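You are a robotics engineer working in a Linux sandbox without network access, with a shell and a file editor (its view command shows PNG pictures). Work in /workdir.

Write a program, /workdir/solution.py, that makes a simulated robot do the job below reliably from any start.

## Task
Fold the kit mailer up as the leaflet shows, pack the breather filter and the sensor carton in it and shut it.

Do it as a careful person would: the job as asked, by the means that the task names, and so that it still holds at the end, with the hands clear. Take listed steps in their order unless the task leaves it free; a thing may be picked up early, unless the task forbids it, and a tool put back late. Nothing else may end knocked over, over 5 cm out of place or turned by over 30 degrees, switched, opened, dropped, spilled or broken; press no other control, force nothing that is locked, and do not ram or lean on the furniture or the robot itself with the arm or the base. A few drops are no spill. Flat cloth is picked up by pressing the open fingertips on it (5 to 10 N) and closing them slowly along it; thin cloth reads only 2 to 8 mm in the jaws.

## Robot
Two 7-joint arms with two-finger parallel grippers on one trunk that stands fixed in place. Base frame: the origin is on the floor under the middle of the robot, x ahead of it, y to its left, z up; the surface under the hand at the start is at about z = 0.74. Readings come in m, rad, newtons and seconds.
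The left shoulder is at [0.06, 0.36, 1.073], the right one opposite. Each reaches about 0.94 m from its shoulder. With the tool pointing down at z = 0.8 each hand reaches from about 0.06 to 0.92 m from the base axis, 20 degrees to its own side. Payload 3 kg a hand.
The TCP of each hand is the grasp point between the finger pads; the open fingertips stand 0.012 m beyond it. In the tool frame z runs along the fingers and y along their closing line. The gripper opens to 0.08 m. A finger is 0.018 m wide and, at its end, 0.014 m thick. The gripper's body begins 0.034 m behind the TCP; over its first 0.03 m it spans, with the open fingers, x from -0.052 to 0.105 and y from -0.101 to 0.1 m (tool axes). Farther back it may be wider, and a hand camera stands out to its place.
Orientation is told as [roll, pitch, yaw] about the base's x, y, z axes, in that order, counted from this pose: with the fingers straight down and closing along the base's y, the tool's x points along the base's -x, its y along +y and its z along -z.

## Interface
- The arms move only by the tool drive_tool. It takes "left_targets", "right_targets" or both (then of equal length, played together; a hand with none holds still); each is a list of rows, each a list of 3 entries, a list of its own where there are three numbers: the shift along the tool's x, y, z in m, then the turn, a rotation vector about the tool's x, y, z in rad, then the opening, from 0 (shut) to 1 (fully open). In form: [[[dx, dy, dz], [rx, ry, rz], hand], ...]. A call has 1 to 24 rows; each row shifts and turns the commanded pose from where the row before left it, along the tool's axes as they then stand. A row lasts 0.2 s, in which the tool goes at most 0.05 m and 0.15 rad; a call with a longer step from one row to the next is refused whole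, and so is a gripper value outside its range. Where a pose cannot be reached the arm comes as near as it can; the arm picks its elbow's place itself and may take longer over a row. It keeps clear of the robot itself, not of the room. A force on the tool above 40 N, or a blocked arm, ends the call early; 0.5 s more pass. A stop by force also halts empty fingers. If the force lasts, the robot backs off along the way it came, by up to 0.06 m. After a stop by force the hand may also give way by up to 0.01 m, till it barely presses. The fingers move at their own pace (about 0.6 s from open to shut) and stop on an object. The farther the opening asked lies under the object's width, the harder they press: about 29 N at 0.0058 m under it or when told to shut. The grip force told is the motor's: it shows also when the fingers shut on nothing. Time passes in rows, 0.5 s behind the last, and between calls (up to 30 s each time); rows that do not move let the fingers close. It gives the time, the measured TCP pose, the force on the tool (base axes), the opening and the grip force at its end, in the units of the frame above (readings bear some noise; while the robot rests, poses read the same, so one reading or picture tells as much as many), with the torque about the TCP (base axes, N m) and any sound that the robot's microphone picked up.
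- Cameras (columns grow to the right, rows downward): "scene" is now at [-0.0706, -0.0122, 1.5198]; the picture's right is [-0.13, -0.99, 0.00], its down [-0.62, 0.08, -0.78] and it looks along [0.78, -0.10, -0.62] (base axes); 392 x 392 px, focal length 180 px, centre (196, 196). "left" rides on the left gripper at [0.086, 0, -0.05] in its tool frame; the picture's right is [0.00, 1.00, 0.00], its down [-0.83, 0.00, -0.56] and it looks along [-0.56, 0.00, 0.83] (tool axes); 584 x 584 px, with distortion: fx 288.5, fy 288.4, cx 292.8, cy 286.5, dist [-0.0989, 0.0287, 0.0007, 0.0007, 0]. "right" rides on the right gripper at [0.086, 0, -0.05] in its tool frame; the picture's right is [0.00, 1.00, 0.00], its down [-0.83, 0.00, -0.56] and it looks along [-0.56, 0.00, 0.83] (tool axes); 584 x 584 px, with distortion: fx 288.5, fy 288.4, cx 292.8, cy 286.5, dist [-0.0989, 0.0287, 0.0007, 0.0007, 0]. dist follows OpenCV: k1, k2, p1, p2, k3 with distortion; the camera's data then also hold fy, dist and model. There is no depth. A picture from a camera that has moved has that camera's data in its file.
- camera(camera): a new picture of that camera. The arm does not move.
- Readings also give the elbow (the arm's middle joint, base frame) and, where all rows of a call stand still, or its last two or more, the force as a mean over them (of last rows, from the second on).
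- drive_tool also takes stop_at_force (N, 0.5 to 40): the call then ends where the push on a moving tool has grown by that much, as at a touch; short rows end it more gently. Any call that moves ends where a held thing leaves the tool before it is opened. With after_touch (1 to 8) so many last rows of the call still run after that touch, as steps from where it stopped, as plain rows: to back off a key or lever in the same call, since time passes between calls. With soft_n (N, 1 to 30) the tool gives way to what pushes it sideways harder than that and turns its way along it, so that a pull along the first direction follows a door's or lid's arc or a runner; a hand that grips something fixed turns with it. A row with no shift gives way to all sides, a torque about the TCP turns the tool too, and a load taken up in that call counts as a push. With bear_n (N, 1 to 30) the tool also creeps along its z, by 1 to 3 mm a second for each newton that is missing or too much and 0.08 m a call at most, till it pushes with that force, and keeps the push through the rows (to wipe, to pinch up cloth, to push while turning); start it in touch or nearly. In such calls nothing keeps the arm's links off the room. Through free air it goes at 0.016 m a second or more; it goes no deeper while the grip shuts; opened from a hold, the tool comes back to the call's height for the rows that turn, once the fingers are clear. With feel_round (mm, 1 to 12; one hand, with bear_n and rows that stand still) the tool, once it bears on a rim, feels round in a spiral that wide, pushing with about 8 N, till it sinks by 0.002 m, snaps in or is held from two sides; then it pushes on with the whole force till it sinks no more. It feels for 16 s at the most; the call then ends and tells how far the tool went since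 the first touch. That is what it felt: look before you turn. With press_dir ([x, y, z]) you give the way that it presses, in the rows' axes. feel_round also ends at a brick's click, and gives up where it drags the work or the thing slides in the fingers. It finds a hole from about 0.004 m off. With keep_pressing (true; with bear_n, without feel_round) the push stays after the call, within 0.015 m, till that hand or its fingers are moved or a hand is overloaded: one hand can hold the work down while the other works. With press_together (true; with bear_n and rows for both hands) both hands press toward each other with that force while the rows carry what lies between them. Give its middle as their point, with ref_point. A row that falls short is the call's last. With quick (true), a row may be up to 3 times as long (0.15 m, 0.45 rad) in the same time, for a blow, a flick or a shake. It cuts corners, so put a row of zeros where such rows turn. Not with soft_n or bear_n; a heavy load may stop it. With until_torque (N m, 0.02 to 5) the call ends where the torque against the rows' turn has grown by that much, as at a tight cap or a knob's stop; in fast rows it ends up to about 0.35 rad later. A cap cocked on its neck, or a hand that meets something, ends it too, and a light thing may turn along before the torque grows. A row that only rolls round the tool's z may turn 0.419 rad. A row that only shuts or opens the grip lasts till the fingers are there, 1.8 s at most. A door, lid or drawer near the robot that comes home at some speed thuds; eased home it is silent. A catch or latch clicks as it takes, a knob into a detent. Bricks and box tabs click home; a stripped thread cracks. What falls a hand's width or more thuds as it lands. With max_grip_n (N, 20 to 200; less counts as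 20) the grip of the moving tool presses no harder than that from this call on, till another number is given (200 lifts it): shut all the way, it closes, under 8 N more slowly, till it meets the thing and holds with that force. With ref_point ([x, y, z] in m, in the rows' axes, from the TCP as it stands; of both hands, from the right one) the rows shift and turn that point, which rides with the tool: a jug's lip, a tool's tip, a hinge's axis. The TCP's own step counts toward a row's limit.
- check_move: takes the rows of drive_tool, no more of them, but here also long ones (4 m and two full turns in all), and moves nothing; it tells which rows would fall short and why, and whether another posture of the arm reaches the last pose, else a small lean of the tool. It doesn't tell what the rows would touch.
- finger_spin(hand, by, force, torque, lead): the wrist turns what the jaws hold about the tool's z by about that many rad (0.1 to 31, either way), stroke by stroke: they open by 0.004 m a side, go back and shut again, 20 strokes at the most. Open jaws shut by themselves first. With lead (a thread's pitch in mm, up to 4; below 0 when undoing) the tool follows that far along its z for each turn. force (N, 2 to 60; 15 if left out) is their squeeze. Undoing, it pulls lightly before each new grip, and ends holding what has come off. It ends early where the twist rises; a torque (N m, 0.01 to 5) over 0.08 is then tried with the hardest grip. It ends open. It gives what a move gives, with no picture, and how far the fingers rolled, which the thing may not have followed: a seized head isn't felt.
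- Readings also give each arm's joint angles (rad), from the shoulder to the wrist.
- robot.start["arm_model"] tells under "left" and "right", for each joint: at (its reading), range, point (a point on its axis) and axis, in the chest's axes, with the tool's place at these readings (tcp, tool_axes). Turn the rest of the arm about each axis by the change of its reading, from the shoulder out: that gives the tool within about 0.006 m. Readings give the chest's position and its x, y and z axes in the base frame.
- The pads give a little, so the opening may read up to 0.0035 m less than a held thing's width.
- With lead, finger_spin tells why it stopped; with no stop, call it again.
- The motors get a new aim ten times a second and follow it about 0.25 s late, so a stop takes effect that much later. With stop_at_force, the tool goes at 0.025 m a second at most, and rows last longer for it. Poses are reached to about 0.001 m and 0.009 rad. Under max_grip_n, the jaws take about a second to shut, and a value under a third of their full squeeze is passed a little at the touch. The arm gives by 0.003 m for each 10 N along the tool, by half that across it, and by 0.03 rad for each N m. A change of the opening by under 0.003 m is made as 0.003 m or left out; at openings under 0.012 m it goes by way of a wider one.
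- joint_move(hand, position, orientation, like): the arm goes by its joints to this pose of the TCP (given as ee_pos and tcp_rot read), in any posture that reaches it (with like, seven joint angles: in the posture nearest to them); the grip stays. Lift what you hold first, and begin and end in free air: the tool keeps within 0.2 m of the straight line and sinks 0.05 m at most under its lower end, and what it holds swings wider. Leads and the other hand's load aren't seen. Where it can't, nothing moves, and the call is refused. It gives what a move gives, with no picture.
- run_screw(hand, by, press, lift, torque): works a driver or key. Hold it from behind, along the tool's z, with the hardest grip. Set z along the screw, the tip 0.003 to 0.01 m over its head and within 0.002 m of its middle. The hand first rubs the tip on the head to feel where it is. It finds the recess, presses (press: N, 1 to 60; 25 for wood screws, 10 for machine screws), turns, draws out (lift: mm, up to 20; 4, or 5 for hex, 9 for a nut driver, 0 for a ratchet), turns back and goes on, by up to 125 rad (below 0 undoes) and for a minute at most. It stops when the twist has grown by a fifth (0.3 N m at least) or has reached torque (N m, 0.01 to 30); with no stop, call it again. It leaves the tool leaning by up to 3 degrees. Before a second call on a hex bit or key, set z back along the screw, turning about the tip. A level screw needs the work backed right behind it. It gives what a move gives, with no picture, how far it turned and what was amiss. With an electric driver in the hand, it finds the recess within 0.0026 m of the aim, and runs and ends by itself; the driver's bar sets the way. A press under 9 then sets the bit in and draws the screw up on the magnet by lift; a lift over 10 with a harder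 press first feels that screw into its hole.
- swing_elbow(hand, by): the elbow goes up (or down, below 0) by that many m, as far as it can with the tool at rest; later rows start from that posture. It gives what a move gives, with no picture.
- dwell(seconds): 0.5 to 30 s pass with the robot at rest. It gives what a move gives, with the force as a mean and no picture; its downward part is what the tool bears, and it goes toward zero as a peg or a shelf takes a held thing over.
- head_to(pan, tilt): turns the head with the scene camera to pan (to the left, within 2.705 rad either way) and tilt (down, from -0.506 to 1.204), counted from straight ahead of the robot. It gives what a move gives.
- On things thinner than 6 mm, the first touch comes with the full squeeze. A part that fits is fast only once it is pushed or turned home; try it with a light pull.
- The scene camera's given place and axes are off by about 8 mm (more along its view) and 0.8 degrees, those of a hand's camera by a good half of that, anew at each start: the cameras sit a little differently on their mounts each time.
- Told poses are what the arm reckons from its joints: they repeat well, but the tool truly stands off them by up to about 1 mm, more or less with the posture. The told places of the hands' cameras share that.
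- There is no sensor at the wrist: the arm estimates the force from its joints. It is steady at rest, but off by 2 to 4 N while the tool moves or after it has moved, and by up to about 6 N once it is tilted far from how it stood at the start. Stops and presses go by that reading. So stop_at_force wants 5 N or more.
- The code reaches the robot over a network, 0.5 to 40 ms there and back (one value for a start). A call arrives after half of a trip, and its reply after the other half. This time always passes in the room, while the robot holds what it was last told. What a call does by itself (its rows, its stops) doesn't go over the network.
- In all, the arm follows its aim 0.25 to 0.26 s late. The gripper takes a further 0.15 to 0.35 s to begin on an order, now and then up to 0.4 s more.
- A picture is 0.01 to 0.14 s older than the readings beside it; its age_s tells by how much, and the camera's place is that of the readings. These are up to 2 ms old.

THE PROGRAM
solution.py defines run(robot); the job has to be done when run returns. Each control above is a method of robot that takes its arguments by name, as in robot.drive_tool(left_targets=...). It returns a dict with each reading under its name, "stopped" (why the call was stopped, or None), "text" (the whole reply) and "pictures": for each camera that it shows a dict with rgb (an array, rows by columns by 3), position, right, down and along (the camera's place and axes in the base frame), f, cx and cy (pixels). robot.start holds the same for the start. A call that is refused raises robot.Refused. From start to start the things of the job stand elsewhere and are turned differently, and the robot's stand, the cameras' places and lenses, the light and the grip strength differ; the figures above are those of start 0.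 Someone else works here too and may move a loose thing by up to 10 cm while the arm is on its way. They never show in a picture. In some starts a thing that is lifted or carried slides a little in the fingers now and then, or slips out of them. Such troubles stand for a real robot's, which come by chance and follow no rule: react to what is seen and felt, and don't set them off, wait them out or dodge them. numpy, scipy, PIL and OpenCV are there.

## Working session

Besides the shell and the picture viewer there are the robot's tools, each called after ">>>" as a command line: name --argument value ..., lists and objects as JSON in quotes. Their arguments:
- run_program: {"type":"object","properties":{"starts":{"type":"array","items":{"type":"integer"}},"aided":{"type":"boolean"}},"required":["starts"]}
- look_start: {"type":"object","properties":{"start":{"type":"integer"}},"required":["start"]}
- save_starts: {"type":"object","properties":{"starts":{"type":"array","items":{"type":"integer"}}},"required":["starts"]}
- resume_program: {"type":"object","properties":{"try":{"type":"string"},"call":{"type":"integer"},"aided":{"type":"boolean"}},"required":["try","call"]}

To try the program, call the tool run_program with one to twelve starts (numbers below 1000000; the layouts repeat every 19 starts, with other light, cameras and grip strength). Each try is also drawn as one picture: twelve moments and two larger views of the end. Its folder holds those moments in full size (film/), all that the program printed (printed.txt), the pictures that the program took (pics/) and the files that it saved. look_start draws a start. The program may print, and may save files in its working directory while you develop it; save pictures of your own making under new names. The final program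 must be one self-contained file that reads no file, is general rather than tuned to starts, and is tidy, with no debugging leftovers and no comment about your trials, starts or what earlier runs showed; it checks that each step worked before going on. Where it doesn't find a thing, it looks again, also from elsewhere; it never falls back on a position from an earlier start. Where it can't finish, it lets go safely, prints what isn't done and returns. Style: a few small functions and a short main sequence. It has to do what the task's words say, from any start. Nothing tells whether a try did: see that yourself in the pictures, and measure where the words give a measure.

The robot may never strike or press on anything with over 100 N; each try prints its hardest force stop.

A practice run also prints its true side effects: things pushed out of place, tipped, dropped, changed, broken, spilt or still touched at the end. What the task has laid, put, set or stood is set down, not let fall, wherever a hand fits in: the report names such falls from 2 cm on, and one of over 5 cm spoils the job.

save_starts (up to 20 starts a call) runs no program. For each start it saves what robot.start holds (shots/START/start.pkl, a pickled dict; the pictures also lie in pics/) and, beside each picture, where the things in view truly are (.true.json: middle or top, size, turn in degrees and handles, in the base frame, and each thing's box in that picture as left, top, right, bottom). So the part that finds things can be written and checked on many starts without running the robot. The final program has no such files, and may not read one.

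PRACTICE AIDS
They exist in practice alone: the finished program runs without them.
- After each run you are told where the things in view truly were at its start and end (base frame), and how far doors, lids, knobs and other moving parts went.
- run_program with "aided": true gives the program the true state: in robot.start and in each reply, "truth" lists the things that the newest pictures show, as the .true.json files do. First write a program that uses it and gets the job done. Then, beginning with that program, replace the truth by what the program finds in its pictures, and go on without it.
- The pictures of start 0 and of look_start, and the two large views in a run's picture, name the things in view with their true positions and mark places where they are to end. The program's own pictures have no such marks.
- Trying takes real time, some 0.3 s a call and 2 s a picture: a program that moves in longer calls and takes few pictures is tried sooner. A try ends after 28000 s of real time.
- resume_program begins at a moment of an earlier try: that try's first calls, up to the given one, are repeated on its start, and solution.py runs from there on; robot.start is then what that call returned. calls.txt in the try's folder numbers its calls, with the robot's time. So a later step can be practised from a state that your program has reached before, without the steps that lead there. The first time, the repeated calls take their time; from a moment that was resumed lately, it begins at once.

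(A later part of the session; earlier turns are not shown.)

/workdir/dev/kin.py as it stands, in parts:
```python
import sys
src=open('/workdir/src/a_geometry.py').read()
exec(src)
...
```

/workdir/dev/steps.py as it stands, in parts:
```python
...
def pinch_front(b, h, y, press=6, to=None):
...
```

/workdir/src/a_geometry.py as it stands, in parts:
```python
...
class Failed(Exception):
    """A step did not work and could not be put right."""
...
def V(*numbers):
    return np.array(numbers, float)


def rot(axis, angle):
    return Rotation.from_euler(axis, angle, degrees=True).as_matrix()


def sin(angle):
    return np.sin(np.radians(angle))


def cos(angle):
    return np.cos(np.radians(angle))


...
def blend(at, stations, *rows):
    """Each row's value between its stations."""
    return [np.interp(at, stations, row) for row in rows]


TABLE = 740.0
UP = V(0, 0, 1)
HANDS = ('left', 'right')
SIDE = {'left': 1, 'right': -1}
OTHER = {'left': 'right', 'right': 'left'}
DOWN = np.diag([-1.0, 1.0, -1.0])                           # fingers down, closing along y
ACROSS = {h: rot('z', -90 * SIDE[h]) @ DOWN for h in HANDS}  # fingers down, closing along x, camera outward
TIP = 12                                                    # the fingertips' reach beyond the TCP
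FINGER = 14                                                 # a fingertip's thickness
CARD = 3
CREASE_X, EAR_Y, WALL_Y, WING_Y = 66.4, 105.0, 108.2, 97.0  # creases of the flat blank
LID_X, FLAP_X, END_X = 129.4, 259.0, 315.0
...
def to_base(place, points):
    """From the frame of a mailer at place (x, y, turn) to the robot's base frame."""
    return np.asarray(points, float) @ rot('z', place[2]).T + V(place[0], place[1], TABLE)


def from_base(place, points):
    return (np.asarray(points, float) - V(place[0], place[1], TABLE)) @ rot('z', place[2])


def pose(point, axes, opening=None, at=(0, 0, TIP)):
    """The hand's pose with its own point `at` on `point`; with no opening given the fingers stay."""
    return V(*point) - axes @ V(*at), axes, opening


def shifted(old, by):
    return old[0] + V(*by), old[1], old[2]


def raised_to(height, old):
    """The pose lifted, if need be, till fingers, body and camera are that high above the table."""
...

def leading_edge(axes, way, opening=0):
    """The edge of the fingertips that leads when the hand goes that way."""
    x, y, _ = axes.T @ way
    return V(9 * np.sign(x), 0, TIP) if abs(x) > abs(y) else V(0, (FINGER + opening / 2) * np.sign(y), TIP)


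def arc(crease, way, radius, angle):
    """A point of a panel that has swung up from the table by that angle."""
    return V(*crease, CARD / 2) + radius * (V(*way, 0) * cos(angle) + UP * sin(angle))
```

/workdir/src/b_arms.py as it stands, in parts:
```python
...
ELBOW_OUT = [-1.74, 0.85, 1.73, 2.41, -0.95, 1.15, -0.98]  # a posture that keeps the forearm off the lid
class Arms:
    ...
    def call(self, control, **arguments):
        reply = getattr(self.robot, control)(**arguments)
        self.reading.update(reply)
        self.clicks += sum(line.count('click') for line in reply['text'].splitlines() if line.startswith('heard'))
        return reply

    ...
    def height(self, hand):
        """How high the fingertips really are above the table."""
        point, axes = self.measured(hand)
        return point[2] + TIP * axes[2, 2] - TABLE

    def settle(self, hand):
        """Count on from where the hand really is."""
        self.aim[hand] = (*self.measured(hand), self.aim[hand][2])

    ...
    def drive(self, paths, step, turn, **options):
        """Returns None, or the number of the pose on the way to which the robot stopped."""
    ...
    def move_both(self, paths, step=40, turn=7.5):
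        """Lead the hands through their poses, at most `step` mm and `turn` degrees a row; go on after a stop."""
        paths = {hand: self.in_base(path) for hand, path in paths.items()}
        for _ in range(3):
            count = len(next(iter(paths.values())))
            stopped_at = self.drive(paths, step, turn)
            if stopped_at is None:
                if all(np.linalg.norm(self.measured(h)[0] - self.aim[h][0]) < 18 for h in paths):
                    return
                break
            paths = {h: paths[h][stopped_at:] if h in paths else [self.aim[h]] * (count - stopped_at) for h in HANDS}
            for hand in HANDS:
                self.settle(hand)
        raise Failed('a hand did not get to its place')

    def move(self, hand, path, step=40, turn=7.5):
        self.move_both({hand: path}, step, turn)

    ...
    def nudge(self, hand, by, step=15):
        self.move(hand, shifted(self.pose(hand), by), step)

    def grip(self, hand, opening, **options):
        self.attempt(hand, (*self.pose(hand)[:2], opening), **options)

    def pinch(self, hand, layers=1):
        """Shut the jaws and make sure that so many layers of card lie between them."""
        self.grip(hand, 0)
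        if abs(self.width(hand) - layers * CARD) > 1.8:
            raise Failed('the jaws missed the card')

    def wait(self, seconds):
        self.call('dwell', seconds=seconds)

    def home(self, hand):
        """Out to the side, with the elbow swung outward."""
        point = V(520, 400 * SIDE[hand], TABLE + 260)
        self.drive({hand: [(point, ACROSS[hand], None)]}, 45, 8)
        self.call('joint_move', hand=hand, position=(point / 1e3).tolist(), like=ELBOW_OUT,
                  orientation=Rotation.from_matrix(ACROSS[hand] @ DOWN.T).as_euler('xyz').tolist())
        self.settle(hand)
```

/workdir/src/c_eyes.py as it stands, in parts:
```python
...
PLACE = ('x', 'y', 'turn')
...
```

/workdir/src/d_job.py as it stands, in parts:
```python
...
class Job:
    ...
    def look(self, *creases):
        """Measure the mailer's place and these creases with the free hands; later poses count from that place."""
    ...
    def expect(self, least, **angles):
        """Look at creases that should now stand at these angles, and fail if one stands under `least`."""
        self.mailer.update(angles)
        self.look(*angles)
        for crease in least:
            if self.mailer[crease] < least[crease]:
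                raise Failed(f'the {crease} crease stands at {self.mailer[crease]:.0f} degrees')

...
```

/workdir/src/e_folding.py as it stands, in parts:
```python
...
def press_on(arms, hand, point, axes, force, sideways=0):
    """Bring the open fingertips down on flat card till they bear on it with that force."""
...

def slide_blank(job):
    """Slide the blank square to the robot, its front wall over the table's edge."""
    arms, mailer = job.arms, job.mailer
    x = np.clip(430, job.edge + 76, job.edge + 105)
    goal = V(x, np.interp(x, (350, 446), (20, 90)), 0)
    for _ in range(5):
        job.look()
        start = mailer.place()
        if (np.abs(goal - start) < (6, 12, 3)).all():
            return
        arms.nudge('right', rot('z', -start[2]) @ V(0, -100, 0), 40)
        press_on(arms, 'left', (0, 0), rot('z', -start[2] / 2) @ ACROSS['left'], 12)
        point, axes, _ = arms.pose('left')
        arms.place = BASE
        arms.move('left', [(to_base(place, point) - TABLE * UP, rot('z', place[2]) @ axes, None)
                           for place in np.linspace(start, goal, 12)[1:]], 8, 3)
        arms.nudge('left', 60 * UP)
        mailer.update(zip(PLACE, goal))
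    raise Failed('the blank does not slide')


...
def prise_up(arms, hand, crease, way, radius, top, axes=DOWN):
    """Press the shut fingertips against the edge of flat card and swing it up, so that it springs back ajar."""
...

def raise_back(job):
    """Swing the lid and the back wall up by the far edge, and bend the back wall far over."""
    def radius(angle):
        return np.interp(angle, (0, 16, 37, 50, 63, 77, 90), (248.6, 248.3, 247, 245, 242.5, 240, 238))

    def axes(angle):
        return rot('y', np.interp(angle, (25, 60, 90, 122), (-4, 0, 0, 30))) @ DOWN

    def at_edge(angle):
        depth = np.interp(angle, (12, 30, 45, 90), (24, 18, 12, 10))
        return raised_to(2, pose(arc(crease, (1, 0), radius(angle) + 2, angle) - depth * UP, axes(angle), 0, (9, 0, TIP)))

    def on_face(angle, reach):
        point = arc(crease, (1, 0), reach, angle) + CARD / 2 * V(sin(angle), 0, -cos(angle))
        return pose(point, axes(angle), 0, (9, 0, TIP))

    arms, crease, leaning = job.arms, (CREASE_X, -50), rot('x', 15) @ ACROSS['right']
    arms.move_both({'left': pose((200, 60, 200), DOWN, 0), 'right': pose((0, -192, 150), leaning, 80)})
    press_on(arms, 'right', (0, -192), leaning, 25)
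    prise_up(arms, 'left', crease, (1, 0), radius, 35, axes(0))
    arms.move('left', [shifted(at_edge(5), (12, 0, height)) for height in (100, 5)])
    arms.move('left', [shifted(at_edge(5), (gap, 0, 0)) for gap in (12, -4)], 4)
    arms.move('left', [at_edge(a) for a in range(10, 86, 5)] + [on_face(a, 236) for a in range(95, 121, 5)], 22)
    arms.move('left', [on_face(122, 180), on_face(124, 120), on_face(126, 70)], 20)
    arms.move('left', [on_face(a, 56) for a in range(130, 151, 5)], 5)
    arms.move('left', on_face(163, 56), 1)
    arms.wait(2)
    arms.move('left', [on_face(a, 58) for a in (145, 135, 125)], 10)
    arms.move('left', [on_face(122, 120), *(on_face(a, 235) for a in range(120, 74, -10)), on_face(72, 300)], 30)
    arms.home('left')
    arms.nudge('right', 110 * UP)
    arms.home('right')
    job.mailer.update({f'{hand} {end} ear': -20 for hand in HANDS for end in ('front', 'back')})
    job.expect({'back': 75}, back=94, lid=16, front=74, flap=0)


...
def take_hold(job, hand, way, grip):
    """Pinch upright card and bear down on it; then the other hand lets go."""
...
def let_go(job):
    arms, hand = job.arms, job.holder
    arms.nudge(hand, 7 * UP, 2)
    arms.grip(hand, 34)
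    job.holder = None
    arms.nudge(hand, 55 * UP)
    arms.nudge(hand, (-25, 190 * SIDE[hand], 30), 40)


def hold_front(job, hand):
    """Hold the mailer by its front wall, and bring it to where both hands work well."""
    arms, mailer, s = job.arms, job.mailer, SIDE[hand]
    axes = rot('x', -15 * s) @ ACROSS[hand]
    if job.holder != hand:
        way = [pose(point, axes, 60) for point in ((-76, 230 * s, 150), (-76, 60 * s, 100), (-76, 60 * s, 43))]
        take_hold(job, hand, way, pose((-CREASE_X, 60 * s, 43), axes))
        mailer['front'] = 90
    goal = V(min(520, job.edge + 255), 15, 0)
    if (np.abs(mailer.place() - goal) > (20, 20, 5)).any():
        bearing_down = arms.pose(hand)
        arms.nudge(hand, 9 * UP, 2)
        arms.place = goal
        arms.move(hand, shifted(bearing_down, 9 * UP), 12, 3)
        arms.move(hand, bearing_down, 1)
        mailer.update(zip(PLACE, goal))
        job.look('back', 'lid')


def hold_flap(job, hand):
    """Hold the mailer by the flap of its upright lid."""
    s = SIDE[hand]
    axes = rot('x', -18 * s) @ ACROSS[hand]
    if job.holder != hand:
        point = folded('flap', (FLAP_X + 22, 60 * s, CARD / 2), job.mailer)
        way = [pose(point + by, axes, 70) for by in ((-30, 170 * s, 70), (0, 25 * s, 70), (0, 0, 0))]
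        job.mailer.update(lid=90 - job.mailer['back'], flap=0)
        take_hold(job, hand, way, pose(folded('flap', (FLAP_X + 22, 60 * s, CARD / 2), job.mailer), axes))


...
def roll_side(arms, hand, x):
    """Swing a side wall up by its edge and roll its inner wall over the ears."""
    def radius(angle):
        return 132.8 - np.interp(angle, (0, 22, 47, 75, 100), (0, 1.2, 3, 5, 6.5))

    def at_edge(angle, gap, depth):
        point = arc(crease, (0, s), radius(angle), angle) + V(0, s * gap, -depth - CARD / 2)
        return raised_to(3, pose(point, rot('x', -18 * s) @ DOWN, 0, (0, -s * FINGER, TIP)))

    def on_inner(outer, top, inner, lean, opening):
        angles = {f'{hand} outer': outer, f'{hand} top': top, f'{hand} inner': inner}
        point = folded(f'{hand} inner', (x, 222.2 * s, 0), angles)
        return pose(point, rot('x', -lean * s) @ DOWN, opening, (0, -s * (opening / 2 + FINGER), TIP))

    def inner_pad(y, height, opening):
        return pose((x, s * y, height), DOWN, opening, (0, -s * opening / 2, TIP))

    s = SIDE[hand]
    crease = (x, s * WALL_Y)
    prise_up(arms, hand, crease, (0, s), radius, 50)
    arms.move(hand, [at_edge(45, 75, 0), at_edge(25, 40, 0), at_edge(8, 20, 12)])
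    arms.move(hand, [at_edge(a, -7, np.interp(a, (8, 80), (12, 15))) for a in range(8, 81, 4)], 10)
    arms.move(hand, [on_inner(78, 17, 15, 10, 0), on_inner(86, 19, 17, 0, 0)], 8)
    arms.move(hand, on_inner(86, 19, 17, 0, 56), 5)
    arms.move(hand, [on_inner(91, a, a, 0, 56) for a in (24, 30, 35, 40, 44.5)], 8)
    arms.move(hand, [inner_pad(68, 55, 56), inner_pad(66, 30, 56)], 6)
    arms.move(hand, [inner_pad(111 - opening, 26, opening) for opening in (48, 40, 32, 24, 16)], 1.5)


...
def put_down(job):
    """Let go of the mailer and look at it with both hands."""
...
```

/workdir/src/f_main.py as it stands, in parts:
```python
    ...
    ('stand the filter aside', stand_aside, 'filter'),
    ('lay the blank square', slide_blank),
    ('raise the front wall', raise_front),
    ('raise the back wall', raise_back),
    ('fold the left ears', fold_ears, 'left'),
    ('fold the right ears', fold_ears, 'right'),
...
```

```bash
cd /workdir && grep -h -B3 -A2 "passed its limit" runs/0[3-6]*/log.txt | cut -c1-210 | head -120; grep -l "at 120 N" runs/*/log.txt; cat runs/067*/log.txt | grep RESULT | cut -c1-200; cat runs/068*/log.txt | grep RESULT | cut -c1-200
```

```text
22/33s pinched fw=88 | [2. 0. 1.] -0 t0 | l [-64.8  54.6  47.1] F[-1. -0.  6.] | r [28.2 -4.9  8.4] F[ 6.  1. 25.]
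0.0027 29.1
located [533.4  50.2] -2.9
   ! stopped in row 1 (left hand): the force on the tool passed its limit at 40 N (the readings are from after the stop); the commanded pose is now the measured one
28/39s STOP fw=88 | [-1.  1.  2.] 0 t0 | l [-69.2  55.7  47.8] F[ 0. -1.  0.] | r [ 167.7 -260.1  150.4] F[2. 0. 1.]
--
26/189s up liw=13 low=10 lwt=14 | [ 1. -1.  2.] 1 t0 | l [-35.1 238.4  53.5] F[1. 2. 1.]
27/191s up low=30 lwt=26 | [ 1. -1.  2.] -0 t0 | l [-34.7 201.6  97.4] F[1. 2. 0.]
   near l.body/liw 0@2
   ! stopped in row 6 (left hand): the force on the tool passed its limit at 120 N (the readings are from after the stop); the commanded pose is now the measured one
29/195s STOP low=8 lwt=8 | [ 1. -1.  2.] -0 t0 | l [-35.1 273.7   6.3] F[1. 0. 0.]
--
   near l.body/liw -8@4
6/207s level lbe=94 lfe=97 liw=63 lwt=28 | [ 1. -1.  1.] -0 t0 | l [-34.9  99.7  71.9] F[-1.  2.  4.]
   near l.body/lwt 2@1 l.body/liw 2@1
   ! stopped in row 6 (left hand): the force on the tool passed its limit at 50 N (the readings are from after the stop); the commanded pose is now the measured one
7/209s STOP lbe=92 liw=83 lwt=17 | [ 2. -2.  1.] -0 t0 | l [-31.4  93.   64.2] F[2. 1. 5.]
--
6/6s pressed  | [ 0. -0.  2.] -0 t0 | l [  0.  200.4   3.5] F[-2.  1.  8.]  | r [   0.7 -199.5    3.4] F[-2. -1.  7.] 
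7/8s dragged  | [8. 0. 2.] -1 t0 | l [  1.7 199.7   3.5] F[3. 1. 6.]  | r [   3.1 -200.2    3.3] F[ 4. -1.  7.] 
8/11s dragged  | [12.  2.  2.] -5 t0 | l [  2.  198.5   3.3] F[ 3. -3.  7.]  | r [   0.  -198.9    3.1] F[-4.  5. 10.] 
   ! stopped in row 13 (left hand): the force on the tool passed its limit at 59 N (the readings are from after the stop); the commanded pose is now the measured one
9/14s STOP  | [20. -1.  2.] 20 t0 | l [-52.3 161.8   3.4] F[-1. -1.  2.]  | r [  85.1 -180.8    3.3] F[-5. -3. 14.] 
--
26/196s ear free fw=90 lbe=88 lfe=93 lid=14 rfe=-16 | [ 2. -1.  2.] 0 t0 | l [ 31.4 137.8  83.2] F[ 0.  1. -0.] sw62 q-1.9,0.6,1.6
28/204s pushed bw=92 lid=16 | [ 1. -1.  2.] 0 t0 | l [ 51.4 139.  159.9] F[ 1. -1. -0.] sw61 q-1.2,1.2,-0.5
29/206s free bw=92 fw=90 lfe=93 lid=16 rbe=-24 rfe=-16 | [ 1. -1.  2.] 0 t0 | l [  0.5 240.7 199.7] F[ 1. -1. -1.] sw63 q-1.1,1.3,-0.6
   ! stopped in row 5 (left hand): the force on the tool passed its limit at 55 N (the readings are from after the stop); the commanded pose is now the measured one
34/214s STOP  | [ 2. -2.  2.] 0 t0 | l [-34.3 259.5   0.3] F[-0.  0. -0.] sw48 q-1.5,0.8,1.1
--
1/211s near bw=92 fw=90 lbe=88 lid=16 rbe=-24 rfe=-16 | [-1.  1.  2.] 0 t0 | l [-34.9 261.9   2.5] F[-0. -2. -1.] sw48 q-1.5,0.8,1.1
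2/214s table  | [-1.  1.  2.] 0 t0 | l [-34.5 261.8   0.2] F[-1. -1.  5.] sw48 q-1.5,0.8,1.1
   ! stopped in row 4 (left hand): the force on the tool passed its limit at 40 N (the readings are from after the stop); the commanded pose is now the measured one
3/216s STOP  | [0. 0. 2.] 0 t0 | l [-35.1 259.9   0.7] F[-0. -0.  1.] sw48 q-1.5,0.8,1.1 | r [-67.6 -74.2  43.2] F[ 0. -1.  0.] sw39 q-1.2,0.4,-0.2
4/217s in  | [ 0. -2.  2.] 0 t0 | l [-34.2 253.2   0.4] F[-2. 14.  9.] sw48 q-1.5,0.8,1.2
--
12/392s grasped  | [-0. -0.  1.] -1 t0 | r [ 136.1 -195.    16.6] F[-1.  1.  0.] sw47 q-1.1,0.9,0.9
0.0442 7.2
   near r.body/rlw -8@2
   ! stopped in row 24 (right hand): the force on the tool passed its limit at 40 N (the readings are from after the stop); the commanded pose is now the measured one
13/397s STOP bw=91 lid=-2 | [-84.  78.   2.] -21 t0 | l [  0.1 384.8 217.9] F[-1.  0. -0.] sw51 q-1.0,1.2,0.6 | r [  0.8 -40.9  95.4] F[-1.  1.  3.] sw45 q-1.0,0.9,1.2
   ! stopped in row 3 (right hand): the force on the tool passed its limit at 61 N (the readings are from after the stop); the commanded pose is now the measured one
15/400s STOP  | [-86.  66.   2.] -19 t0 | l [  0.2 385.1 217.7] F[ 1. -1. -1.] sw51 q-1.0,1.2,0.6 | r [  0.8 -39.4  82.7] F[-0.  1. -1.] sw45 q-1.0,0.9,1.2 r.l6/tf=12
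   ! stopped in row 3 (right hand): the force on the tool passed its limit at 60 N (the readings are from after the stop); the commanded pose is now the measured one
17/402s STOP  | [-89.  66.   2.] -16 t0 | l [  0.2 385.5 217.6] F[ 1. -1. -0.] sw51 q-1.0,1.2,0.6 | r [  1.8 -37.2  77.3] F[-0.  2. -0.] sw46 q-1.0,0.9,1.2 r.l6/tf=5
--
  38 LOOK [530.5  50.1  -2.9] err [0.9 0.1 0. ] n=718 1s
  46 trial:1200 @[509.4  49.2  -2.4] l[-41.   1.   4.] F[ 2. -0.  4.]
RESULT flat4 [20.2  0.8 -0.4] [ 2.3 -0.1  4.5] [ 0.2 -1.2  0.7]
  55 ! trial:1200 stopped in row 5 (left hand): the force on the tool passed its limit at 40 N (the readings are from after the stop); the commanded pose is now the mea
  55 trial:1200 @[524.4  50.6  -3.3] l[21.  1.  3.] F[-0.  1. -0.]
RESULT flat22 [15.2  0.4 -0.2] [-0.5  0.6 -0.1] [-0.4  0.4  0.1]
  64 trial:1200 @[509.4  51.   -3.4] l[-39.   0.   3.] F[ 4.  1. 11.]
RESULT slow [14.8 -0.   0.2] [ 4.2  0.9 10.8] [ 0.2 -1.   1.8]
  74 ! trial:1200 stopped in row 2 (left hand): the force on the tool passed its limit at 40 N (the readings are from after the stop); the commanded pose is now the mea
  74 trial:1200 @[516.2  52.   -5.3] l[9. 0. 3.] F[ 0. -0.  1.]
RESULT fast [ 7.2 -1.   0. ] [ 0.2 -0.3  1.3] [ 0.   1.6 -0.1]
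--
RESULT down [32.6 -1.   0.2] [-2.8 -0.2  9. ] [-2.2 -0.8  1.7]
  101 trial:1200 @[501.2  52.8  -3.8] l[-41.   0.   4.] F[ 4. -0.  9.]
RESULT bear [22.4  0.4 -0.2] [ 3.7 -0.3  8.9] [ 0.6 -1.8  0.8]
  106 ! trial:1200 stopped in row 4 (left hand): the force on the tool passed its limit at 40 N (the readings are from after the stop); the commanded pose is now the mea
  106 trial:1200 @[514.8  52.8  -4.8] l[15. -0.  4.] F[1. 0. 0.]
RESULT shut [14.2 -1.8 -0.2] [0.8 0.1 0. ] [-0.6  0.4  0. ]
--
RESULT left tilt 1.5 -N 2.1>1.2 -N 2.1>1.2 -N 2.2>1.2 -N 2.1>1.3 -N 2.9>1.3
RESULT left tilt 0.7 -N 2.5>1.2 -N 2.1>1.2 -N 2.1>1.2 -N 1.9>1.2 -N 2.1>1.0
RESULT left tilt 0.3 -N 2.0>0.9 -N 2.3>1.1 -N 1.9>1.2 -N 2.2>1.1 -N 2.2>1.0
  108 ! trial:1198 stopped in row 4 (right hand): the force on the tool passed its limit at 40 N (the readings are from after the stop); the commanded pose is now the me
RESULT right flat 1.5 -N 2.7>0.3 -N 2.7>0.4 -N 2.9>0.4 -N 2.7>0.4 40N 3.0>0.5
RESULT right flat 0.7 40N 2.5>0.3 40N 2.9>0.2 40N 2.9>0.2 40N 2.7>0.5 40N 3.1>0.1
  126 ! trial:1198 stopped in row 11 (right hand): the force on the tool passed its limit at 40 N (the readings are from after the stop); the commanded pose is now the m
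RESULT right flat 0.3 40N 2.9>0.4 40N 2.3>0.4 40N 2.7>0.3 40N 2.3>0.2 40N 3.3>0.3
RESULT right tilt 1.5 40N 3.4>1.1 40N 4.1>1.2 40N 4.1>1.2 40N 3.9>1.3 40N 4.0>1.2
runs/038_start0/log.txt
RESULT left flat 0.7 -N 1.4>0.5 -N 1.7>0.3 -N 2.1>0.4 -N 1.5>0.3
RESULT left flat 0.3 -N 1.6>0.2 -N 1.7>0.6 -N 1.8>0.4 -N 1.7>0.3
RESULT left flat 0.12 -N 1.5>0.5 -N 1.4>0.3 -N 1.7>0.5 -N 2.0>0.6
RESULT left tilt 0.7 -N 2.2>1.3 -N 2.2>1.5 -N 2.6>1.3 -N 2.5>1.5
RESULT left tilt 0.3 -N 2.5>1.3 -N 2.7>1.4 -N 2.8>1.0 -N 3.2>1.4
RESULT left tilt 0.12 -N 2.9>1.1 -N 2.7>1.2 -N 2.5>1.3 -N 3.1>1.0
RESULT right flat 0.7 -N 1.8>0.4 -N 1.8>0.3 -N 1.7>0.5 -N 2.6>0.6
RESULT right flat 0.3 -N 1.3>0.4 -N 1.8>0.2 -N 1.8>0.4 -N 1.8>0.5
RESULT right flat 0.12 -N 1.6>0.1 -N 1.8>0.7 -N 1.1>0.4 -N 2.0>0.1
RESULT right tilt 0.7 -N 3.2>1.3 -N 2.9>1.1 -N 2.5>1.1 -N 3.0>1.2
RESULT right tilt 0.3 -N 3.2>1.2 -N 2.9>1.3 -N 2.7>1.2 -N 2.4>1.2
RESULT right tilt 0.12 -N 2.9>1.2 -N 2.8>1.2 -N 3.4>1.2 -N 2.9>1.2
RESULT left flat 1.5 -N 2.7>0.5 -N 2.4>0.3 -N 2.4>0.4 -N 2.5>0.4 -N 3.7>0.4
RESULT left flat 0.7 -N 2.5>0.5 -N 2.5>0.3 -N 2.2>0.4 -N 2.4>0.4 -N 2.3>0.4
RESULT left flat 0.3 -N 2.2>0.4 -N 2.4>0.2 -N 2.2>0.5 -N 2.3>0.4 -N 2.3>0.4
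RESULT left tilt 1.5 -N 2.1>1.2 -N 2.1>1.2 -N 2.2>1.2 -N 2.1>1.3 -N 2.9>1.3
RESULT left tilt 0.7 -N 2.5>1.2 -N 2.1>1.2 -N 2.1>1.2 -N 1.9>1.2 -N 2.1>1.0
RESULT left tilt 0.3 -N 2.0>0.9 -N 2.3>1.1 -N 1.9>1.2 -N 2.2>1.1 -N 2.2>1.0
RESULT right flat 1.5 -N 2.7>0.3 -N 2.7>0.4 -N 2.9>0.4 -N 2.7>0.4 40N 3.0>0.5
RESULT right flat 0.7 40N 2.5>0.3 40N 2.9>0.2 40N 2.9>0.2 40N 2.7>0.5 40N 3.1>0.1
RESULT right flat 0.3 40N 2.9>0.4 40N 2.3>0.4 40N 2.7>0.3 40N 2.3>0.2 40N 3.3>0.3
RESULT right tilt 1.5 40N 3.4>1.1 40N 4.1>1.2 40N 4.1>1.2 40N 3.9>1.3 40N 4.0>1.2
RESULT right tilt 0.7 40N 3.4>1.3 40N 3.7>1.2 40N 3.4>1.1 40N 3.3>1.4 40N 3.4>1.3
RESULT right tilt 0.3 40N 3.4>1.2 40N 3.5>1.4 40N 3.3>1.3 40N 3.4>1.3 40N 3.1>1.1
```

```bash
cd /workdir && grep -n "leading_edge" src/*.py && python3 - <<'EOF'
import re
p='src/e_folding.py'; s=open(p).read()
a=s.index('def slide_blank'); b=s.index('def raise_back')
new='''def prise_up(arms, hand, crease, way, radius, top, axes, push):
    """Press a fingertip's back against the edge of flat card and swing it up, so that it springs back ajar."""
    def at(angle, gap, height):
        point = arc(crease, way, radius(angle), angle) + gap * V(*way, 0) + (height - CARD / 2) * UP
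        return pose(point, axes, 0, (0, -FINGER * np.sign(axes[:2, 1] @ way), TIP))

    arms.move(hand, [at(0, 7, height) for height in (80, 15, 3.5)])
    before = arms.height(hand)
    arms.move(hand, at(0, 7, -1.5), 0.4)
    table = 3.5 - (before - arms.height(hand))
    arms.move(hand, [at(0, 7, table), at(0, -push, table)], 1.2)
    arms.move(hand, at(0, -push, 4.5), 1.5)
    arms.move(hand, [at(a, -push, -1.5) for a in np.linspace(0, top, 11)[1:]], radius(0) / 15)
    arms.wait(1)
    arms.move(hand, at(top, 30 + radius(0) * (1 - cos(top)), 0))


def facing(mailer):
    """The hand that suits the front wall as the blank is turned, and the half of the wall that it takes."""
    hand = 'right' if mailer['turn'] > 0 else 'left'
    return hand, SIDE[hand] if cos(mailer['turn']) > 0 else -SIDE[hand]


def raise_front(job):
    """Stand the front wall up, bending it far over so that it stays up."""
    def on_edge(angle, gap=0):
        opening, depth = blend(angle, (55, 90), (50, 10), (9, 20))
        point = arc(crease, (-1, 0), 62 + gap, angle) - V(CARD / 2 * sin(angle), 0, depth)
        return raised_to(3, pose(point, upright, opening, (0, -s * opening / 2, TIP)))

    def on_face(angle):
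        point = arc(crease, (-1, 0), 48, angle) - CARD / 2 * V(sin(angle), 0, cos(angle))
        return pose(point, upright, 30, (0, -s * 15, TIP))

    arms = job.arms
    job.look('front')
    hand, s = facing(job.mailer)
    other, crease = OTHER[hand], (-CREASE_X, 55 * s)
    upright, leaning = rot('z', -90 * s) @ DOWN, rot('z', -30 * s) @ rot('y', 35) @ DOWN
    arms.home(other)
    arms.home(hand)
    arms.move_both({hand: pose((-150, 110 * s, 200), upright, 0), other: pose((50, -70 * s, 150), leaning, 80)})
    press_on(arms, other, (25, -20 * s), leaning, 26, 3)
    if job.mailer['front'] < 18:
        prise_up(arms, hand, (-CREASE_X, 45 * s), (-1, 0), lambda angle: 63, 56, rot('x', -3 * s) @ upright, 10)
    arms.move(hand, [shifted(on_edge(0, 9), height * UP) for height in (70, 6)])
    arms.move(hand, on_edge(0, 9), 3)
    arms.move(hand, [on_edge(a) for a in range(10, 91, 5)], 8)
    arms.move(hand, pose((*crease, 44), upright, 0), 3)
    arms.pinch(hand)
    arms.move(other, [shifted(arms.pose(other), by) for by in ((5, 0, 14), (60, -10 * s, 40))], 15)
    press_on(arms, other, (110, -30 * s), leaning, 25)
    arms.grip(hand, 30)
    arms.move(hand, [on_face(a) for a in (*range(90, 151, 5), 153, 156)], 5)
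    arms.wait(2)
    arms.move(hand, [on_face(a) for a in range(150, 60, -10)], 8)
    arms.nudge(hand, 80 * UP)
    arms.nudge(other, 120 * UP)
    arms.home(other)
    arms.home(hand)
    job.expect({'front': 65}, front=85)


'''
s=s[:a]+new+s[b:]
s=s.replace("""    arms.move_both({'left': pose((200, 60, 200), DOWN, 0), 'right': pose((0, -192, 150), leaning, 80)})""","""    for hand in HANDS:
        arms.home(hand)
    arms.move_both({'left': pose((250, 40, 200), ACROSS['left'], 0), 'right': pose((0, -192, 150), leaning, 80)})""")
s=s.replace("prise_up(arms, 'left', crease, (1, 0), radius, 35, axes(0))","prise_up(arms, 'left', crease, (1, 0), radius, 35, rot('y', -4) @ ACROSS['left'], 7)")
s=s.replace("prise_up(arms, hand, crease, (0, s), radius, 50)","prise_up(arms, hand, crease, (0, s), radius, 50, rot('y', -3) @ DOWN, 6.5)")
s=s.replace("[at_edge(45, 75, 0), at_edge(25, 40, 0), at_edge(8, 20, 12)]","[at_edge(25, 40, 0), at_edge(8, 20, 12)]")
s=s.replace("back=94, lid=16, front=74, flap=0)","back=94, lid=16, front=85, flap=0)")
a=s.index('def hold_front'); b=s.index('def hold_flap')
new='''def pinch_front(job, hand, s):
    """Hold the mailer by that half of its front wall."""
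    if job.holder != hand:
        axes = rot('x', -15 * s) @ rot('z', -90 * s) @ DOWN
        way = [pose(point, axes, 60) for point in ((-76, 230 * s, 150), (-76, 60 * s, 100), (-76, 60 * s, 43))]
        take_hold(job, hand, way, pose((-CREASE_X, 60 * s, 43), axes))
        job.mailer['front'] = 90


def slide_to(job, goal):
    """Slide the held mailer to that place."""
    arms, hand, start = job.arms, job.holder, job.mailer.place()
    arms.nudge(hand, 9 * UP, 2)
    point, axes, _ = arms.pose(hand)
    arms.move(hand, [(from_base(start, to_base(place, point)), rot('z', place[2] - start[2]) @ axes, None)
                     for place in np.linspace(start, goal, 7)], 14, 3.5)
    job.mailer.update(zip(PLACE, goal))
    arms.place = goal
    arms.nudge(hand, -9 * UP, 1.5)


def lay_square(job):
    """Bring the blank square to the robot, and so near that the lid's far edge is in reach."""
    x = np.clip(430, job.edge + 76, job.edge + 105)
    goal = V(x, np.interp(x, (350, 446), (20, 90)), 0)
    pinch_front(job, *facing(job.mailer))
    slide_to(job, goal)
    put_down(job)
    if (np.abs(job.mailer.place() - goal) > (12, 25, 6)).any():
        raise Failed('the blank did not get to its place')


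def hold_front(job, hand):
    """Hold the mailer by its front wall, and bring it to where both hands work well."""
    pinch_front(job, hand, SIDE[hand])
    goal = V(min(520, job.edge + 255), 15, 0)
    if (np.abs(job.mailer.place() - goal) > (20, 20, 5)).any():
        slide_to(job, goal)
        job.look('back', 'lid')


'''
s=s[:a]+new+s[b:]
open(p,'w').write(s)
p='src/a_geometry.py'; s=open(p).read()
a=s.index('def leading_edge'); b=s.index('def arc(')
open(p,'w').write(s[:a]+s[b:])
p='src/f_main.py'; s=open(p).read()
s=s.replace("""    ('lay the blank square', slide_blank),
    ('raise the front wall', raise_front),
""","""    ('raise the front wall', raise_front),
    ('lay the blank square', lay_square),
""")
open(p,'w').write(s)
p='src/b_arms.py'; s=open(p).read()
s=s.replace("self.drive({hand: [(point, ACROSS[hand], None)]}, 45, 8)","self.drive({hand: [(point, self.aim[hand][1], None)]}, 45, 8)")
open(p,'w').write(s)
EOF
./mk2 from=065:3 v=front
```

```text
src/a_geometry.py:127:def leading_edge(axes, way, opening=0):
src/e_folding.py:77:        return pose(point, axes, 0, leading_edge(axes, -V(*way, 0)))
resume at call 34
```

>>> resume_program --try "065_start0" --call 34 --aided true

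```text
start 0: the program ran to its end; ended at 117 s after 29 calls; force stops 1, the hardest at 46 N; side effects: sk box is still touched; picture: runs/069_start0/film.png
truly, at the start (base frame, m): kit mailer middle [0.53, 0.05, 0.741], turned -93.0 degrees; breather filter middle [0.686, 0.25, 0.76], turned 163.0 degrees; kit mailer inside top [0.534, 0.05, 0.743], turned -93.0 degrees; sensor carton middle [0.662, -0.178, 0.754], turned 0.0 degrees; kit mailer right back ear middle [0.62, -0.089, 0.741], turned to 0.0 degrees (shut 90.0, open 0.0); kit mailer right inner wall middle [0.519, -0.159, 0.741], turned to 0.0 degrees (shut 90.0, open 0.0); kit mailer right wall top middle [0.521, -0.124, 0.741], turned to 0.0 degrees (shut 90.0, open 0.0); kit mailer right lid wing middle [0.72, -0.08, 0.741], turned to 0.0 degrees (shut 90.0, open 0.0); kit mailer right outer wall middle [0.523, -0.09, 0.741], turned to 0.0 degrees (shut 90.0, open 0.0); kit mailer left front ear middle [0.44, 0.19, 0.741], turned to -0.0 degrees (shut 90.0, open 0.0); kit mailer left outer wall middle [0.537, 0.19, 0.741], turned to 0.0 degrees (shut 90.0, open 0.0); kit mailer left wall top middle [0.538, 0.225, 0.741], turned to 0.0 degrees (shut 90.0, open 0.0); kit mailer left inner wall middle [0.54, 0.259, 0.741], turned to 0.0 degrees (shut 90.0, open 0.0); kit mailer back wall middle [0.628, 0.045, 0.741], turned to -0.0 degrees (shut 90.0, open 0.0); kit mailer right front ear middle [0.426, -0.08, 0.741], turned to -0.0 degrees (shut 90.0, open 0.0); kit mailer lid middle [0.724, 0.041, 0.741], turned to -0.0 degrees (shut 90.0, open 0.0)
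truly, at the end (base frame, m): kit mailer middle [0.534, 0.048, 0.741], turned -94.0 degrees; breather filter middle [0.587, 0.431, 0.76], turned 163.0 degrees; kit mailer inside top [0.538, 0.048, 0.743], turned -94.0 degrees; sensor carton middle [0.587, -0.43, 0.754], turned 0.0 degrees; kit mailer back wall middle [0.632, 0.042, 0.742], turned to 0.0 degrees (shut 90.0, open 0.0); kit mailer front wall middle [0.437, 0.055, 0.749], turned to 13.6 degrees (shut 90.0, open 0.0); kit mailer left front ear middle [0.447, 0.189, 0.749], turned to 0.0 degrees (shut 90.0, open 0.0); kit mailer left outer wall middle [0.543, 0.188, 0.742], turned to 0.0 degrees (shut 90.0, open 0.0); kit mailer right outer wall middle [0.525, -0.091, 0.742], turned to 0.0 degrees (shut 90.0, open 0.0); kit mailer right back ear middle [0.621, -0.093, 0.742], turned to 0.0 degrees (shut 90.0, open 0.0); kit mailer left wall top middle [0.546, 0.223, 0.742], turned to -0.0 degrees (shut 90.0, open 0.0); kit mailer right wall top middle [0.522, -0.126, 0.742], turned to -0.0 degrees (shut 90.0, open 0.0); kit mailer lid middle [0.728, 0.035, 0.742], turned to -0.0 degrees (shut 90.0, open 0.0); kit mailer right front ear middle [0.429, -0.08, 0.749], turned to 0.0 degrees (shut 90.0, open 0.0); kit mailer left back ear middle [0.64, 0.176, 0.742], turned to 0.0 degrees (shut 90.0, open 0.0); kit mailer left inner wall middle [0.548, 0.257, 0.742], turned to 0.0 degrees (shut 90.0, open 0.0)
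truly, parts that move: kit mailer right back ear turns from 90 (shut) to 0 (open) degrees: 0 at the start, 0 to 0 on the way, 0 at the end; kit mailer right inner wall turns from 90 (shut) to 0 (open) degrees: 0 at the start, 0 to 0 on the way, -0 at the end; kit mailer right wall top turns from 90 (shut) to 0 (open) degrees: 0 at the start, 0 to 0 on the way, -0 at the end; kit mailer right lid wing turns from 90 (shut) to 0 (open) degrees: 0 at the start, 0 to 0 on the way, 0 at the end; kit mailer right outer wall turns from 90 (shut) to 0 (open) degrees: 0 at the start, 0 to 0 on the way, 0 at the end; kit mailer left front ear turns from 90 (shut) to 0 (open) degrees: -0 at the start, -0 to -0 on the way, 0 at the end; kit mailer left outer wall turns from 90 (shut) to 0 (open) degrees: 0 at the start, 0 to 0 on the way, 0 at the end; kit mailer left wall top turns from 90 (shut) to 0 (open) degrees: 0 at the start, 0 to 0 on the way, -0 at the end
raise the front wall: the jaws missed the card
```

```bash
cd /workdir && ./lg 1 170
```

```text
runs/069_start0
== 3 raise the front wall call 34 t=65
  35 views_from:447 @[529.7  50.   -2.9] l[ 30. 190. 379.] F[ 0. -0. -1.] r[  32. -189.  381.] F[-1.  0. -0.]
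  38 LOOK [530.6  50.2  -2.9] err [0.9 0.2 0. ] front=-0(0) n=718 1s
  39 home:251 r[  12. -449.  248.] F[-0.  1.  1.]
  41 home:251 l[-28. 349. 248.] F[ 1. -1. -1.]
  43 raise_front:668 l[-149.  110.  199.] F[-0.  0.  0.] r[ 51. -69. 150.] F[-1. -1.  1.]
  44 press_on:619 r[ 27. -20.  25.] F[ 0. -0.  1.]
  45 press_on:620 r[ 27. -20.  11.] F[-0. -0.  1.]
  46 press_on:622 r[ 27. -20.   8.] F[-3.  1.  7.]
  47 press_on:624 r[ 27. -20.   8.] F[-2. -1. 18.]
  48 press_on:624 r[ 27. -20.   8.] F[-1. -1. 22.]
  49 press_on:624 r[ 27. -20.   8.] F[ 2. -0. 25.]
  50 prise_up:633 l[-149.   46.    2.] F[-0. -1.  0.]
  51 prise_up:635 l[-150.   46.    1.] F[-3.  1. 13.]
  52 ! prise_up:637 stopped in row 10 (left hand): the force on the tool passed its limit at 46 N (the readings are from after the stop); the commanded pose is now the me
  52 prise_up:637 @[533.   49.   -3.3] l[-146.   47.    1.] F[-0. -0. -1.]
  53 prise_up:637 l[-137.   46.    1.] F[-13.   4.  -1.] r[ 27. -21.   8.] F[ 8. -2. 25.]
  54 prise_up:638 l[-137.   46.    3.] F[-13.   4.  -2.]
  55 prise_up:639 front=57 l[-108.   46.   53.] F[-11.   4.   9.]
  57 prise_up:641 front=27 l[-173.   46.   52.] F[-0. -0. -0.]
  58 raise_front:672 front=14 l[-112.   55.   10.] F[1. 1. 3.]
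  59 raise_front:673 front=2 l[-112.   55.    4.] F[-2.  2.  5.]
  60 raise_front:674 front=14 l[-63.  55.  43.] F[-1. -1.  0.]
  61 raise_front:675 l[-66.  55.  44.] F[ 0. -0.  1.]
  62 raise_front:676 l[-66.  55.  44.] F[ 0. -0.  1.]
PRINT raise the front wall: the jaws missed the card
  62 WITHDRAW
```

```bash
cd /workdir && python3 - <<'EOF'
p='src/e_folding.py'; s=open(p).read()
s=s.replace("""and swing it up, so that it springs back ajar.""","""and swing it up by that edge.""")
s=s.replace("""    arms.wait(1)
    arms.move(hand, at(top, 30 + radius(0) * (1 - cos(top)), 0))
""","")
a=s.index('def raise_front'); b=s.index('def raise_back')
s=s[:a]+'''def raise_front(job):
    """Stand the front wall up, bending it far over so that it stays up."""
    def on_face(angle):
        radius, lean = blend(angle, (56, 90), (60, 48), (3, 16))
        point = arc(crease, (-1, 0), radius, angle) - CARD / 2 * V(sin(angle), 0, cos(angle))
        return pose(point, rot('x', -lean * s) @ upright, 0, (0, s * FINGER, TIP))

    arms = job.arms
    job.look('front')
    hand, s = facing(job.mailer)
    other, crease = OTHER[hand], (-CREASE_X, 55 * s)
    upright, leaning = rot('z', -90 * s) @ DOWN, rot('z', -30 * s) @ rot('y', 35) @ DOWN
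    arms.home(other, hand)
    arms.move_both({hand: pose((-150, 110 * s, 200), upright, 0), other: pose((50, -70 * s, 150), leaning, 80)})
    press_on(arms, other, (28, -20 * s), leaning, 26, 3)
    prise_up(arms, hand, crease, (-1, 0), lambda angle: LID_X - CREASE_X, 56, on_face(0)[1], 10)
    arms.move(hand, [on_face(a) for a in (*range(70, 151, 5), 153, 156)], 5)
    arms.wait(2)
    arms.move(hand, [on_face(a) for a in range(150, 60, -10)], 8)
    arms.nudge(hand, (-20, 40 * s, 90), 30)
    arms.nudge(other, (20, -20 * s, 120), 30)
    arms.home(other, hand)
    job.expect({'front': 65}, front=85)


'''+s[b:]
s=s.replace("""    for hand in HANDS:
        arms.home(hand)
    arms.move_both({'left': pose((250""","""    arms.home(*HANDS)
    arms.move_both({'left': pose((250""")
s=s.replace("""    for hand in HANDS:
        job.arms.home(hand)
""","""    job.arms.home(*HANDS)
""")
s=s.replace("""ACROSS['left'], 7)
""","""ACROSS['left'], 7)
    arms.wait(1)
    arms.nudge('left', (75, 0, 0), 30)
""")
s=s.replace("""@ DOWN, 6.5)
""","""@ DOWN, 6.5)
    arms.wait(1)
    arms.nudge(hand, (0, 75 * s, 0), 30)
""")
open(p,'w').write(s)
p='src/b_arms.py'; s=open(p).read()
a=s.index('    def home(')
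s=s[:a]+'''    def home(self, *hands):
        """Out to the side, with the elbow swung outward."""
        points = {hand: V(520, 400 * SIDE[hand], TABLE + 260) for hand in hands}
        self.drive({hand: [(points[hand], self.aim[hand][1], None)] for hand in hands}, 45, 8)
        for hand in hands:
            self.call('joint_move', hand=hand, position=(points[hand] / 1e3).tolist(), like=ELBOW_OUT,
                      orientation=Rotation.from_matrix(ACROSS[hand] @ DOWN.T).as_euler('xyz').tolist())
            self.settle(hand)
'''
open(p,'w').write(s)
p='src/d_job.py'; s=open(p).read()
s=s.replace("""        for hand in HANDS:
            arms.home(hand)
""","""        arms.home(*HANDS)
""")
open(p,'w').write(s)
p='src/f_main.py'; s=open(p).read()
s=s.replace("""    for hand in HANDS:
        arms.home(hand)
""","""    arms.home(*HANDS)
""")
open(p,'w').write(s)
EOF
./mk2 from=065:3 v=front
```

```text
resume at call 34
```

>>> resume_program --try "065_start0" --call 34 --aided true

```text
start 0: the program ran to its end; ended at 149 s after 44 calls; force stops 1, the hardest at 40 N; side effects: none; picture: runs/070_start0/film.png
truly, at the start (base frame, m): kit mailer middle [0.53, 0.05, 0.741], turned -93.0 degrees; breather filter middle [0.686, 0.25, 0.76], turned 163.0 degrees; kit mailer inside top [0.534, 0.05, 0.743], turned -93.0 degrees; sensor carton middle [0.662, -0.178, 0.754], turned 0.0 degrees; kit mailer right back ear middle [0.62, -0.089, 0.741], turned to 0.0 degrees (shut 90.0, open 0.0); kit mailer right inner wall middle [0.519, -0.159, 0.741], turned to 0.0 degrees (shut 90.0, open 0.0); kit mailer right wall top middle [0.521, -0.124, 0.741], turned to 0.0 degrees (shut 90.0, open 0.0); kit mailer right lid wing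 middle [0.72, -0.08, 0.741], turned to 0.0 degrees (shut 90.0, open 0.0); kit mailer right outer wall middle [0.523, -0.09, 0.741], turned to 0.0 degrees (shut 90.0, open 0.0); kit mailer left front ear middle [0.44, 0.19, 0.741], turned to -0.0 degrees (shut 90.0, open 0.0); kit mailer left outer wall middle [0.537, 0.19, 0.741], turned to 0.0 degrees (shut 90.0, open 0.0); kit mailer left wall top middle [0.538, 0.225, 0.741], turned to 0.0 degrees (shut 90.0, open 0.0); kit mailer left inner wall middle [0.54, 0.259, 0.741], turned to 0.0 degrees (shut 90.0, open 0.0); kit mailer back wall middle [0.628, 0.045, 0.741], turned to -0.0 degrees (shut 90.0, open 0.0); kit mailer right front ear middle [0.426, -0.08, 0.741], turned to -0.0 degrees (shut 90.0, open 0.0); kit mailer lid middle [0.724, 0.041, 0.741], turned to -0.0 degrees (shut 90.0, open 0.0)
truly, at the end (base frame, m): kit mailer middle [0.431, 0.079, 0.742], turned -90.0 degrees; breather filter middle [0.587, 0.431, 0.76], turned 163.0 degrees; kit mailer inside top [0.435, 0.079, 0.743], turned -90.0 degrees; sensor carton middle [0.587, -0.43, 0.754], turned 0.0 degrees; kit mailer left front ear middle [0.355, 0.213, 0.771], turned to -9.3 degrees (shut 90.0, open 0.0); kit mailer left inner wall middle [0.431, 0.288, 0.742], turned to -0.0 degrees (shut 90.0, open 0.0); kit mailer left wall top middle [0.431, 0.253, 0.742], turned to -0.0 degrees (shut 90.0, open 0.0); kit mailer left outer wall middle [0.431, 0.219, 0.742], turned to 0.0 degrees (shut 90.0, open 0.0); kit mailer front wall middle [0.359, 0.079, 0.772], turned to 80.8 degrees (shut 90.0, open 0.0); kit mailer left back ear middle [0.528, 0.213, 0.742], turned to 0.0 degrees (shut 90.0, open 0.0); kit mailer back wall middle [0.529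, 0.078, 0.742], turned to -0.0 degrees (shut 90.0, open 0.0); kit mailer left lid wing middle [0.627, 0.199, 0.742], turned to 0.0 degrees (shut 90.0, open 0.0); kit mailer right front ear middle [0.355, -0.056, 0.771], turned to -9.4 degrees (shut 90.0, open 0.0); kit mailer lid middle [0.625, 0.078, 0.742], turned to 0.1 degrees (shut 90.0, open 0.0); kit mailer right outer wall middle [0.431, -0.061, 0.742], turned to 0.2 degrees (shut 90.0, open 0.0); kit mailer right back ear middle [0.528, -0.056, 0.742], turned to 0.2 degrees (shut 90.0, open 0.0)
truly, parts that move: kit mailer right back ear turns from 90 (shut) to 0 (open) degrees: 0 at the start, 0 to 0.2 on the way, 0.2 at the end; kit mailer right inner wall turns from 90 (shut) to 0 (open) degrees: 0 at the start, 0 to 0 on the way, -0 at the end; kit mailer right wall top turns from 90 (shut) to 0 (open) degrees: 0 at the start, 0 to 0 on the way, 0 at the end; kit mailer right lid wing turns from 90 (shut) to 0 (open) degrees: 0 at the start, 0 to 0 on the way, 0 at the end; kit mailer right outer wall turns from 90 (shut) to 0 (open) degrees: 0 at the start, 0 to 0.2 on the way, 0.2 at the end; kit mailer left front ear turns from 90 (shut) to 0 (open) degrees: -0 at the start, -25.7 to -0 on the way, -9.3 at the end; kit mailer left outer wall turns from 90 (shut) to 0 (open) degrees: 0 at the start, 0 to 0 on the way, 0 at the end; kit mailer left wall top turns from 90 (shut) to 0 (open) degrees: 0 at the start, 0 to 0 on the way, -0 at the end
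lay the blank square: a hand did not get to its place
```

```bash
cd /workdir && ./lg 1 170
```

```text
runs/070_start0
== 3 raise the front wall call 34 t=65
  35 views_from:448 @[529.7  50.   -2.9] l[ 31. 190. 379.] F[ 1. -1. -0.] r[  31. -189.  380.] F[-1.  0. -0.]
  38 LOOK [530.5  50.1  -2.9] err [0.8 0.1 0. ] front=-0(0) n=719 1s
  39 home:251 r[  13. -449.  248.] F[-0. -0. -1.] l[-29. 349. 247.] F[-0.  0. -0.]
  42 raise_front:661 l[-150.  111.  201.] F[ 1. -1. -0.] r[ 51. -70. 148.] F[ 1. -0.  2.]
  43 press_on:619 r[ 29. -22.  24.] F[ 0. -0.  1.]
  44 press_on:620 r[ 29. -21.   9.] F[-1. -1.  1.]
  45 press_on:622 r[ 30. -21.   8.] F[-3. -2.  9.]
  46 press_on:624 r[ 30. -21.   8.] F[-2. -1. 19.]
  47 press_on:624 r[ 30. -21.   8.] F[ 1. -1. 22.]
  48 press_on:624 r[ 30. -21.   8.] F[-1. -2. 28.]
  49 prise_up:633 l[-152.   55.    5.] F[0. 0. 0.]
  50 prise_up:635 l[-151.   55.    1.] F[1. 1. 2.]
  51 prise_up:637 @[531.8  50.   -3.3] l[-140.   55.    1.] F[-14.   2.   6.]
  52 ! prise_up:638 stopped in row 3 (right hand): the force on the tool passed its limit at 40 N (the readings are from after the stop); the commanded pose is now the me
  52 prise_up:638 @[534.2  49.8  -3.8] l[-139.   56.    1.] F[0. 0. 1.]
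  53 prise_up:638 l[-138.   56.    3.] F[-10.   3.  -2.] r[ 32. -21.   8.] F[ 9. -4. 21.]
  54 prise_up:639 front=56 l[-110.   56.   53.] F[-10.   4.   7.]
  55 raise_front:664 lfe=-17 rfe=-17 front=143 l[-38.  54.  29.] F[-5.  0. 14.]
  57 raise_front:666 lfe=-9 rfe=-9 front=81 l[-101.   55.   53.] F[-0. -0. -1.]
  58 raise_front:667 l[-122.   95.  143.] F[ 1. -1. -1.]
  59 raise_front:668 @[531.6  50.   -4.1] r[ 45. -40. 118.] F[0. 1. 1.]
  60 home:251 r[   6. -446.  250.] F[ 1.  1. -0.] l[-29. 347. 248.] F[ 1. -1.  1.]
  63 views_from:448 l[ 31. 188. 379.] F[1. 0. 0.] r[  32. -189.  380.] F[-1. -0. -1.]
  66 LOOK [532.7  50.1  -4. ] err [1.1 0.  0. ] front=81(81) n=663 1s
== 4 lay the blank square call 66 t=129
  68 take_hold:718 @[533.8  50.   -4.3] l[-67.  60.  41.] F[ 0.  0. -2.]
  69 take_hold:719 front=90 l[-67.  60.  41.] F[ 1. -0. -1.]
  72 slide_to:749 @[430.8  79.    0. ] l[-174.   77.   44.] F[ 1. -0. -1.]
  75 let_go:729 front=81 l[-67.  60.  41.] F[ 0. -1. -1.]
  77 ! let_go:732 left hand out of reach, approached as far as the arm can: row 4 (row 4: the arm would meet the robot's body; short by 0.013 m and 0.0 rad)
PRINT lay the blank square: a hand did not get to its place
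  77 WITHDRAW
```

```bash
cd /workdir && sed -i 's/arms.nudge(hand, (-25, 190 \* SIDE\[hand\], 30), 40)/arms.nudge(hand, (20, 130 * SIDE[hand], 40), 40)/' src/e_folding.py && ./mk2 from=070:4 v=back
```

```text
resume at call 66
```

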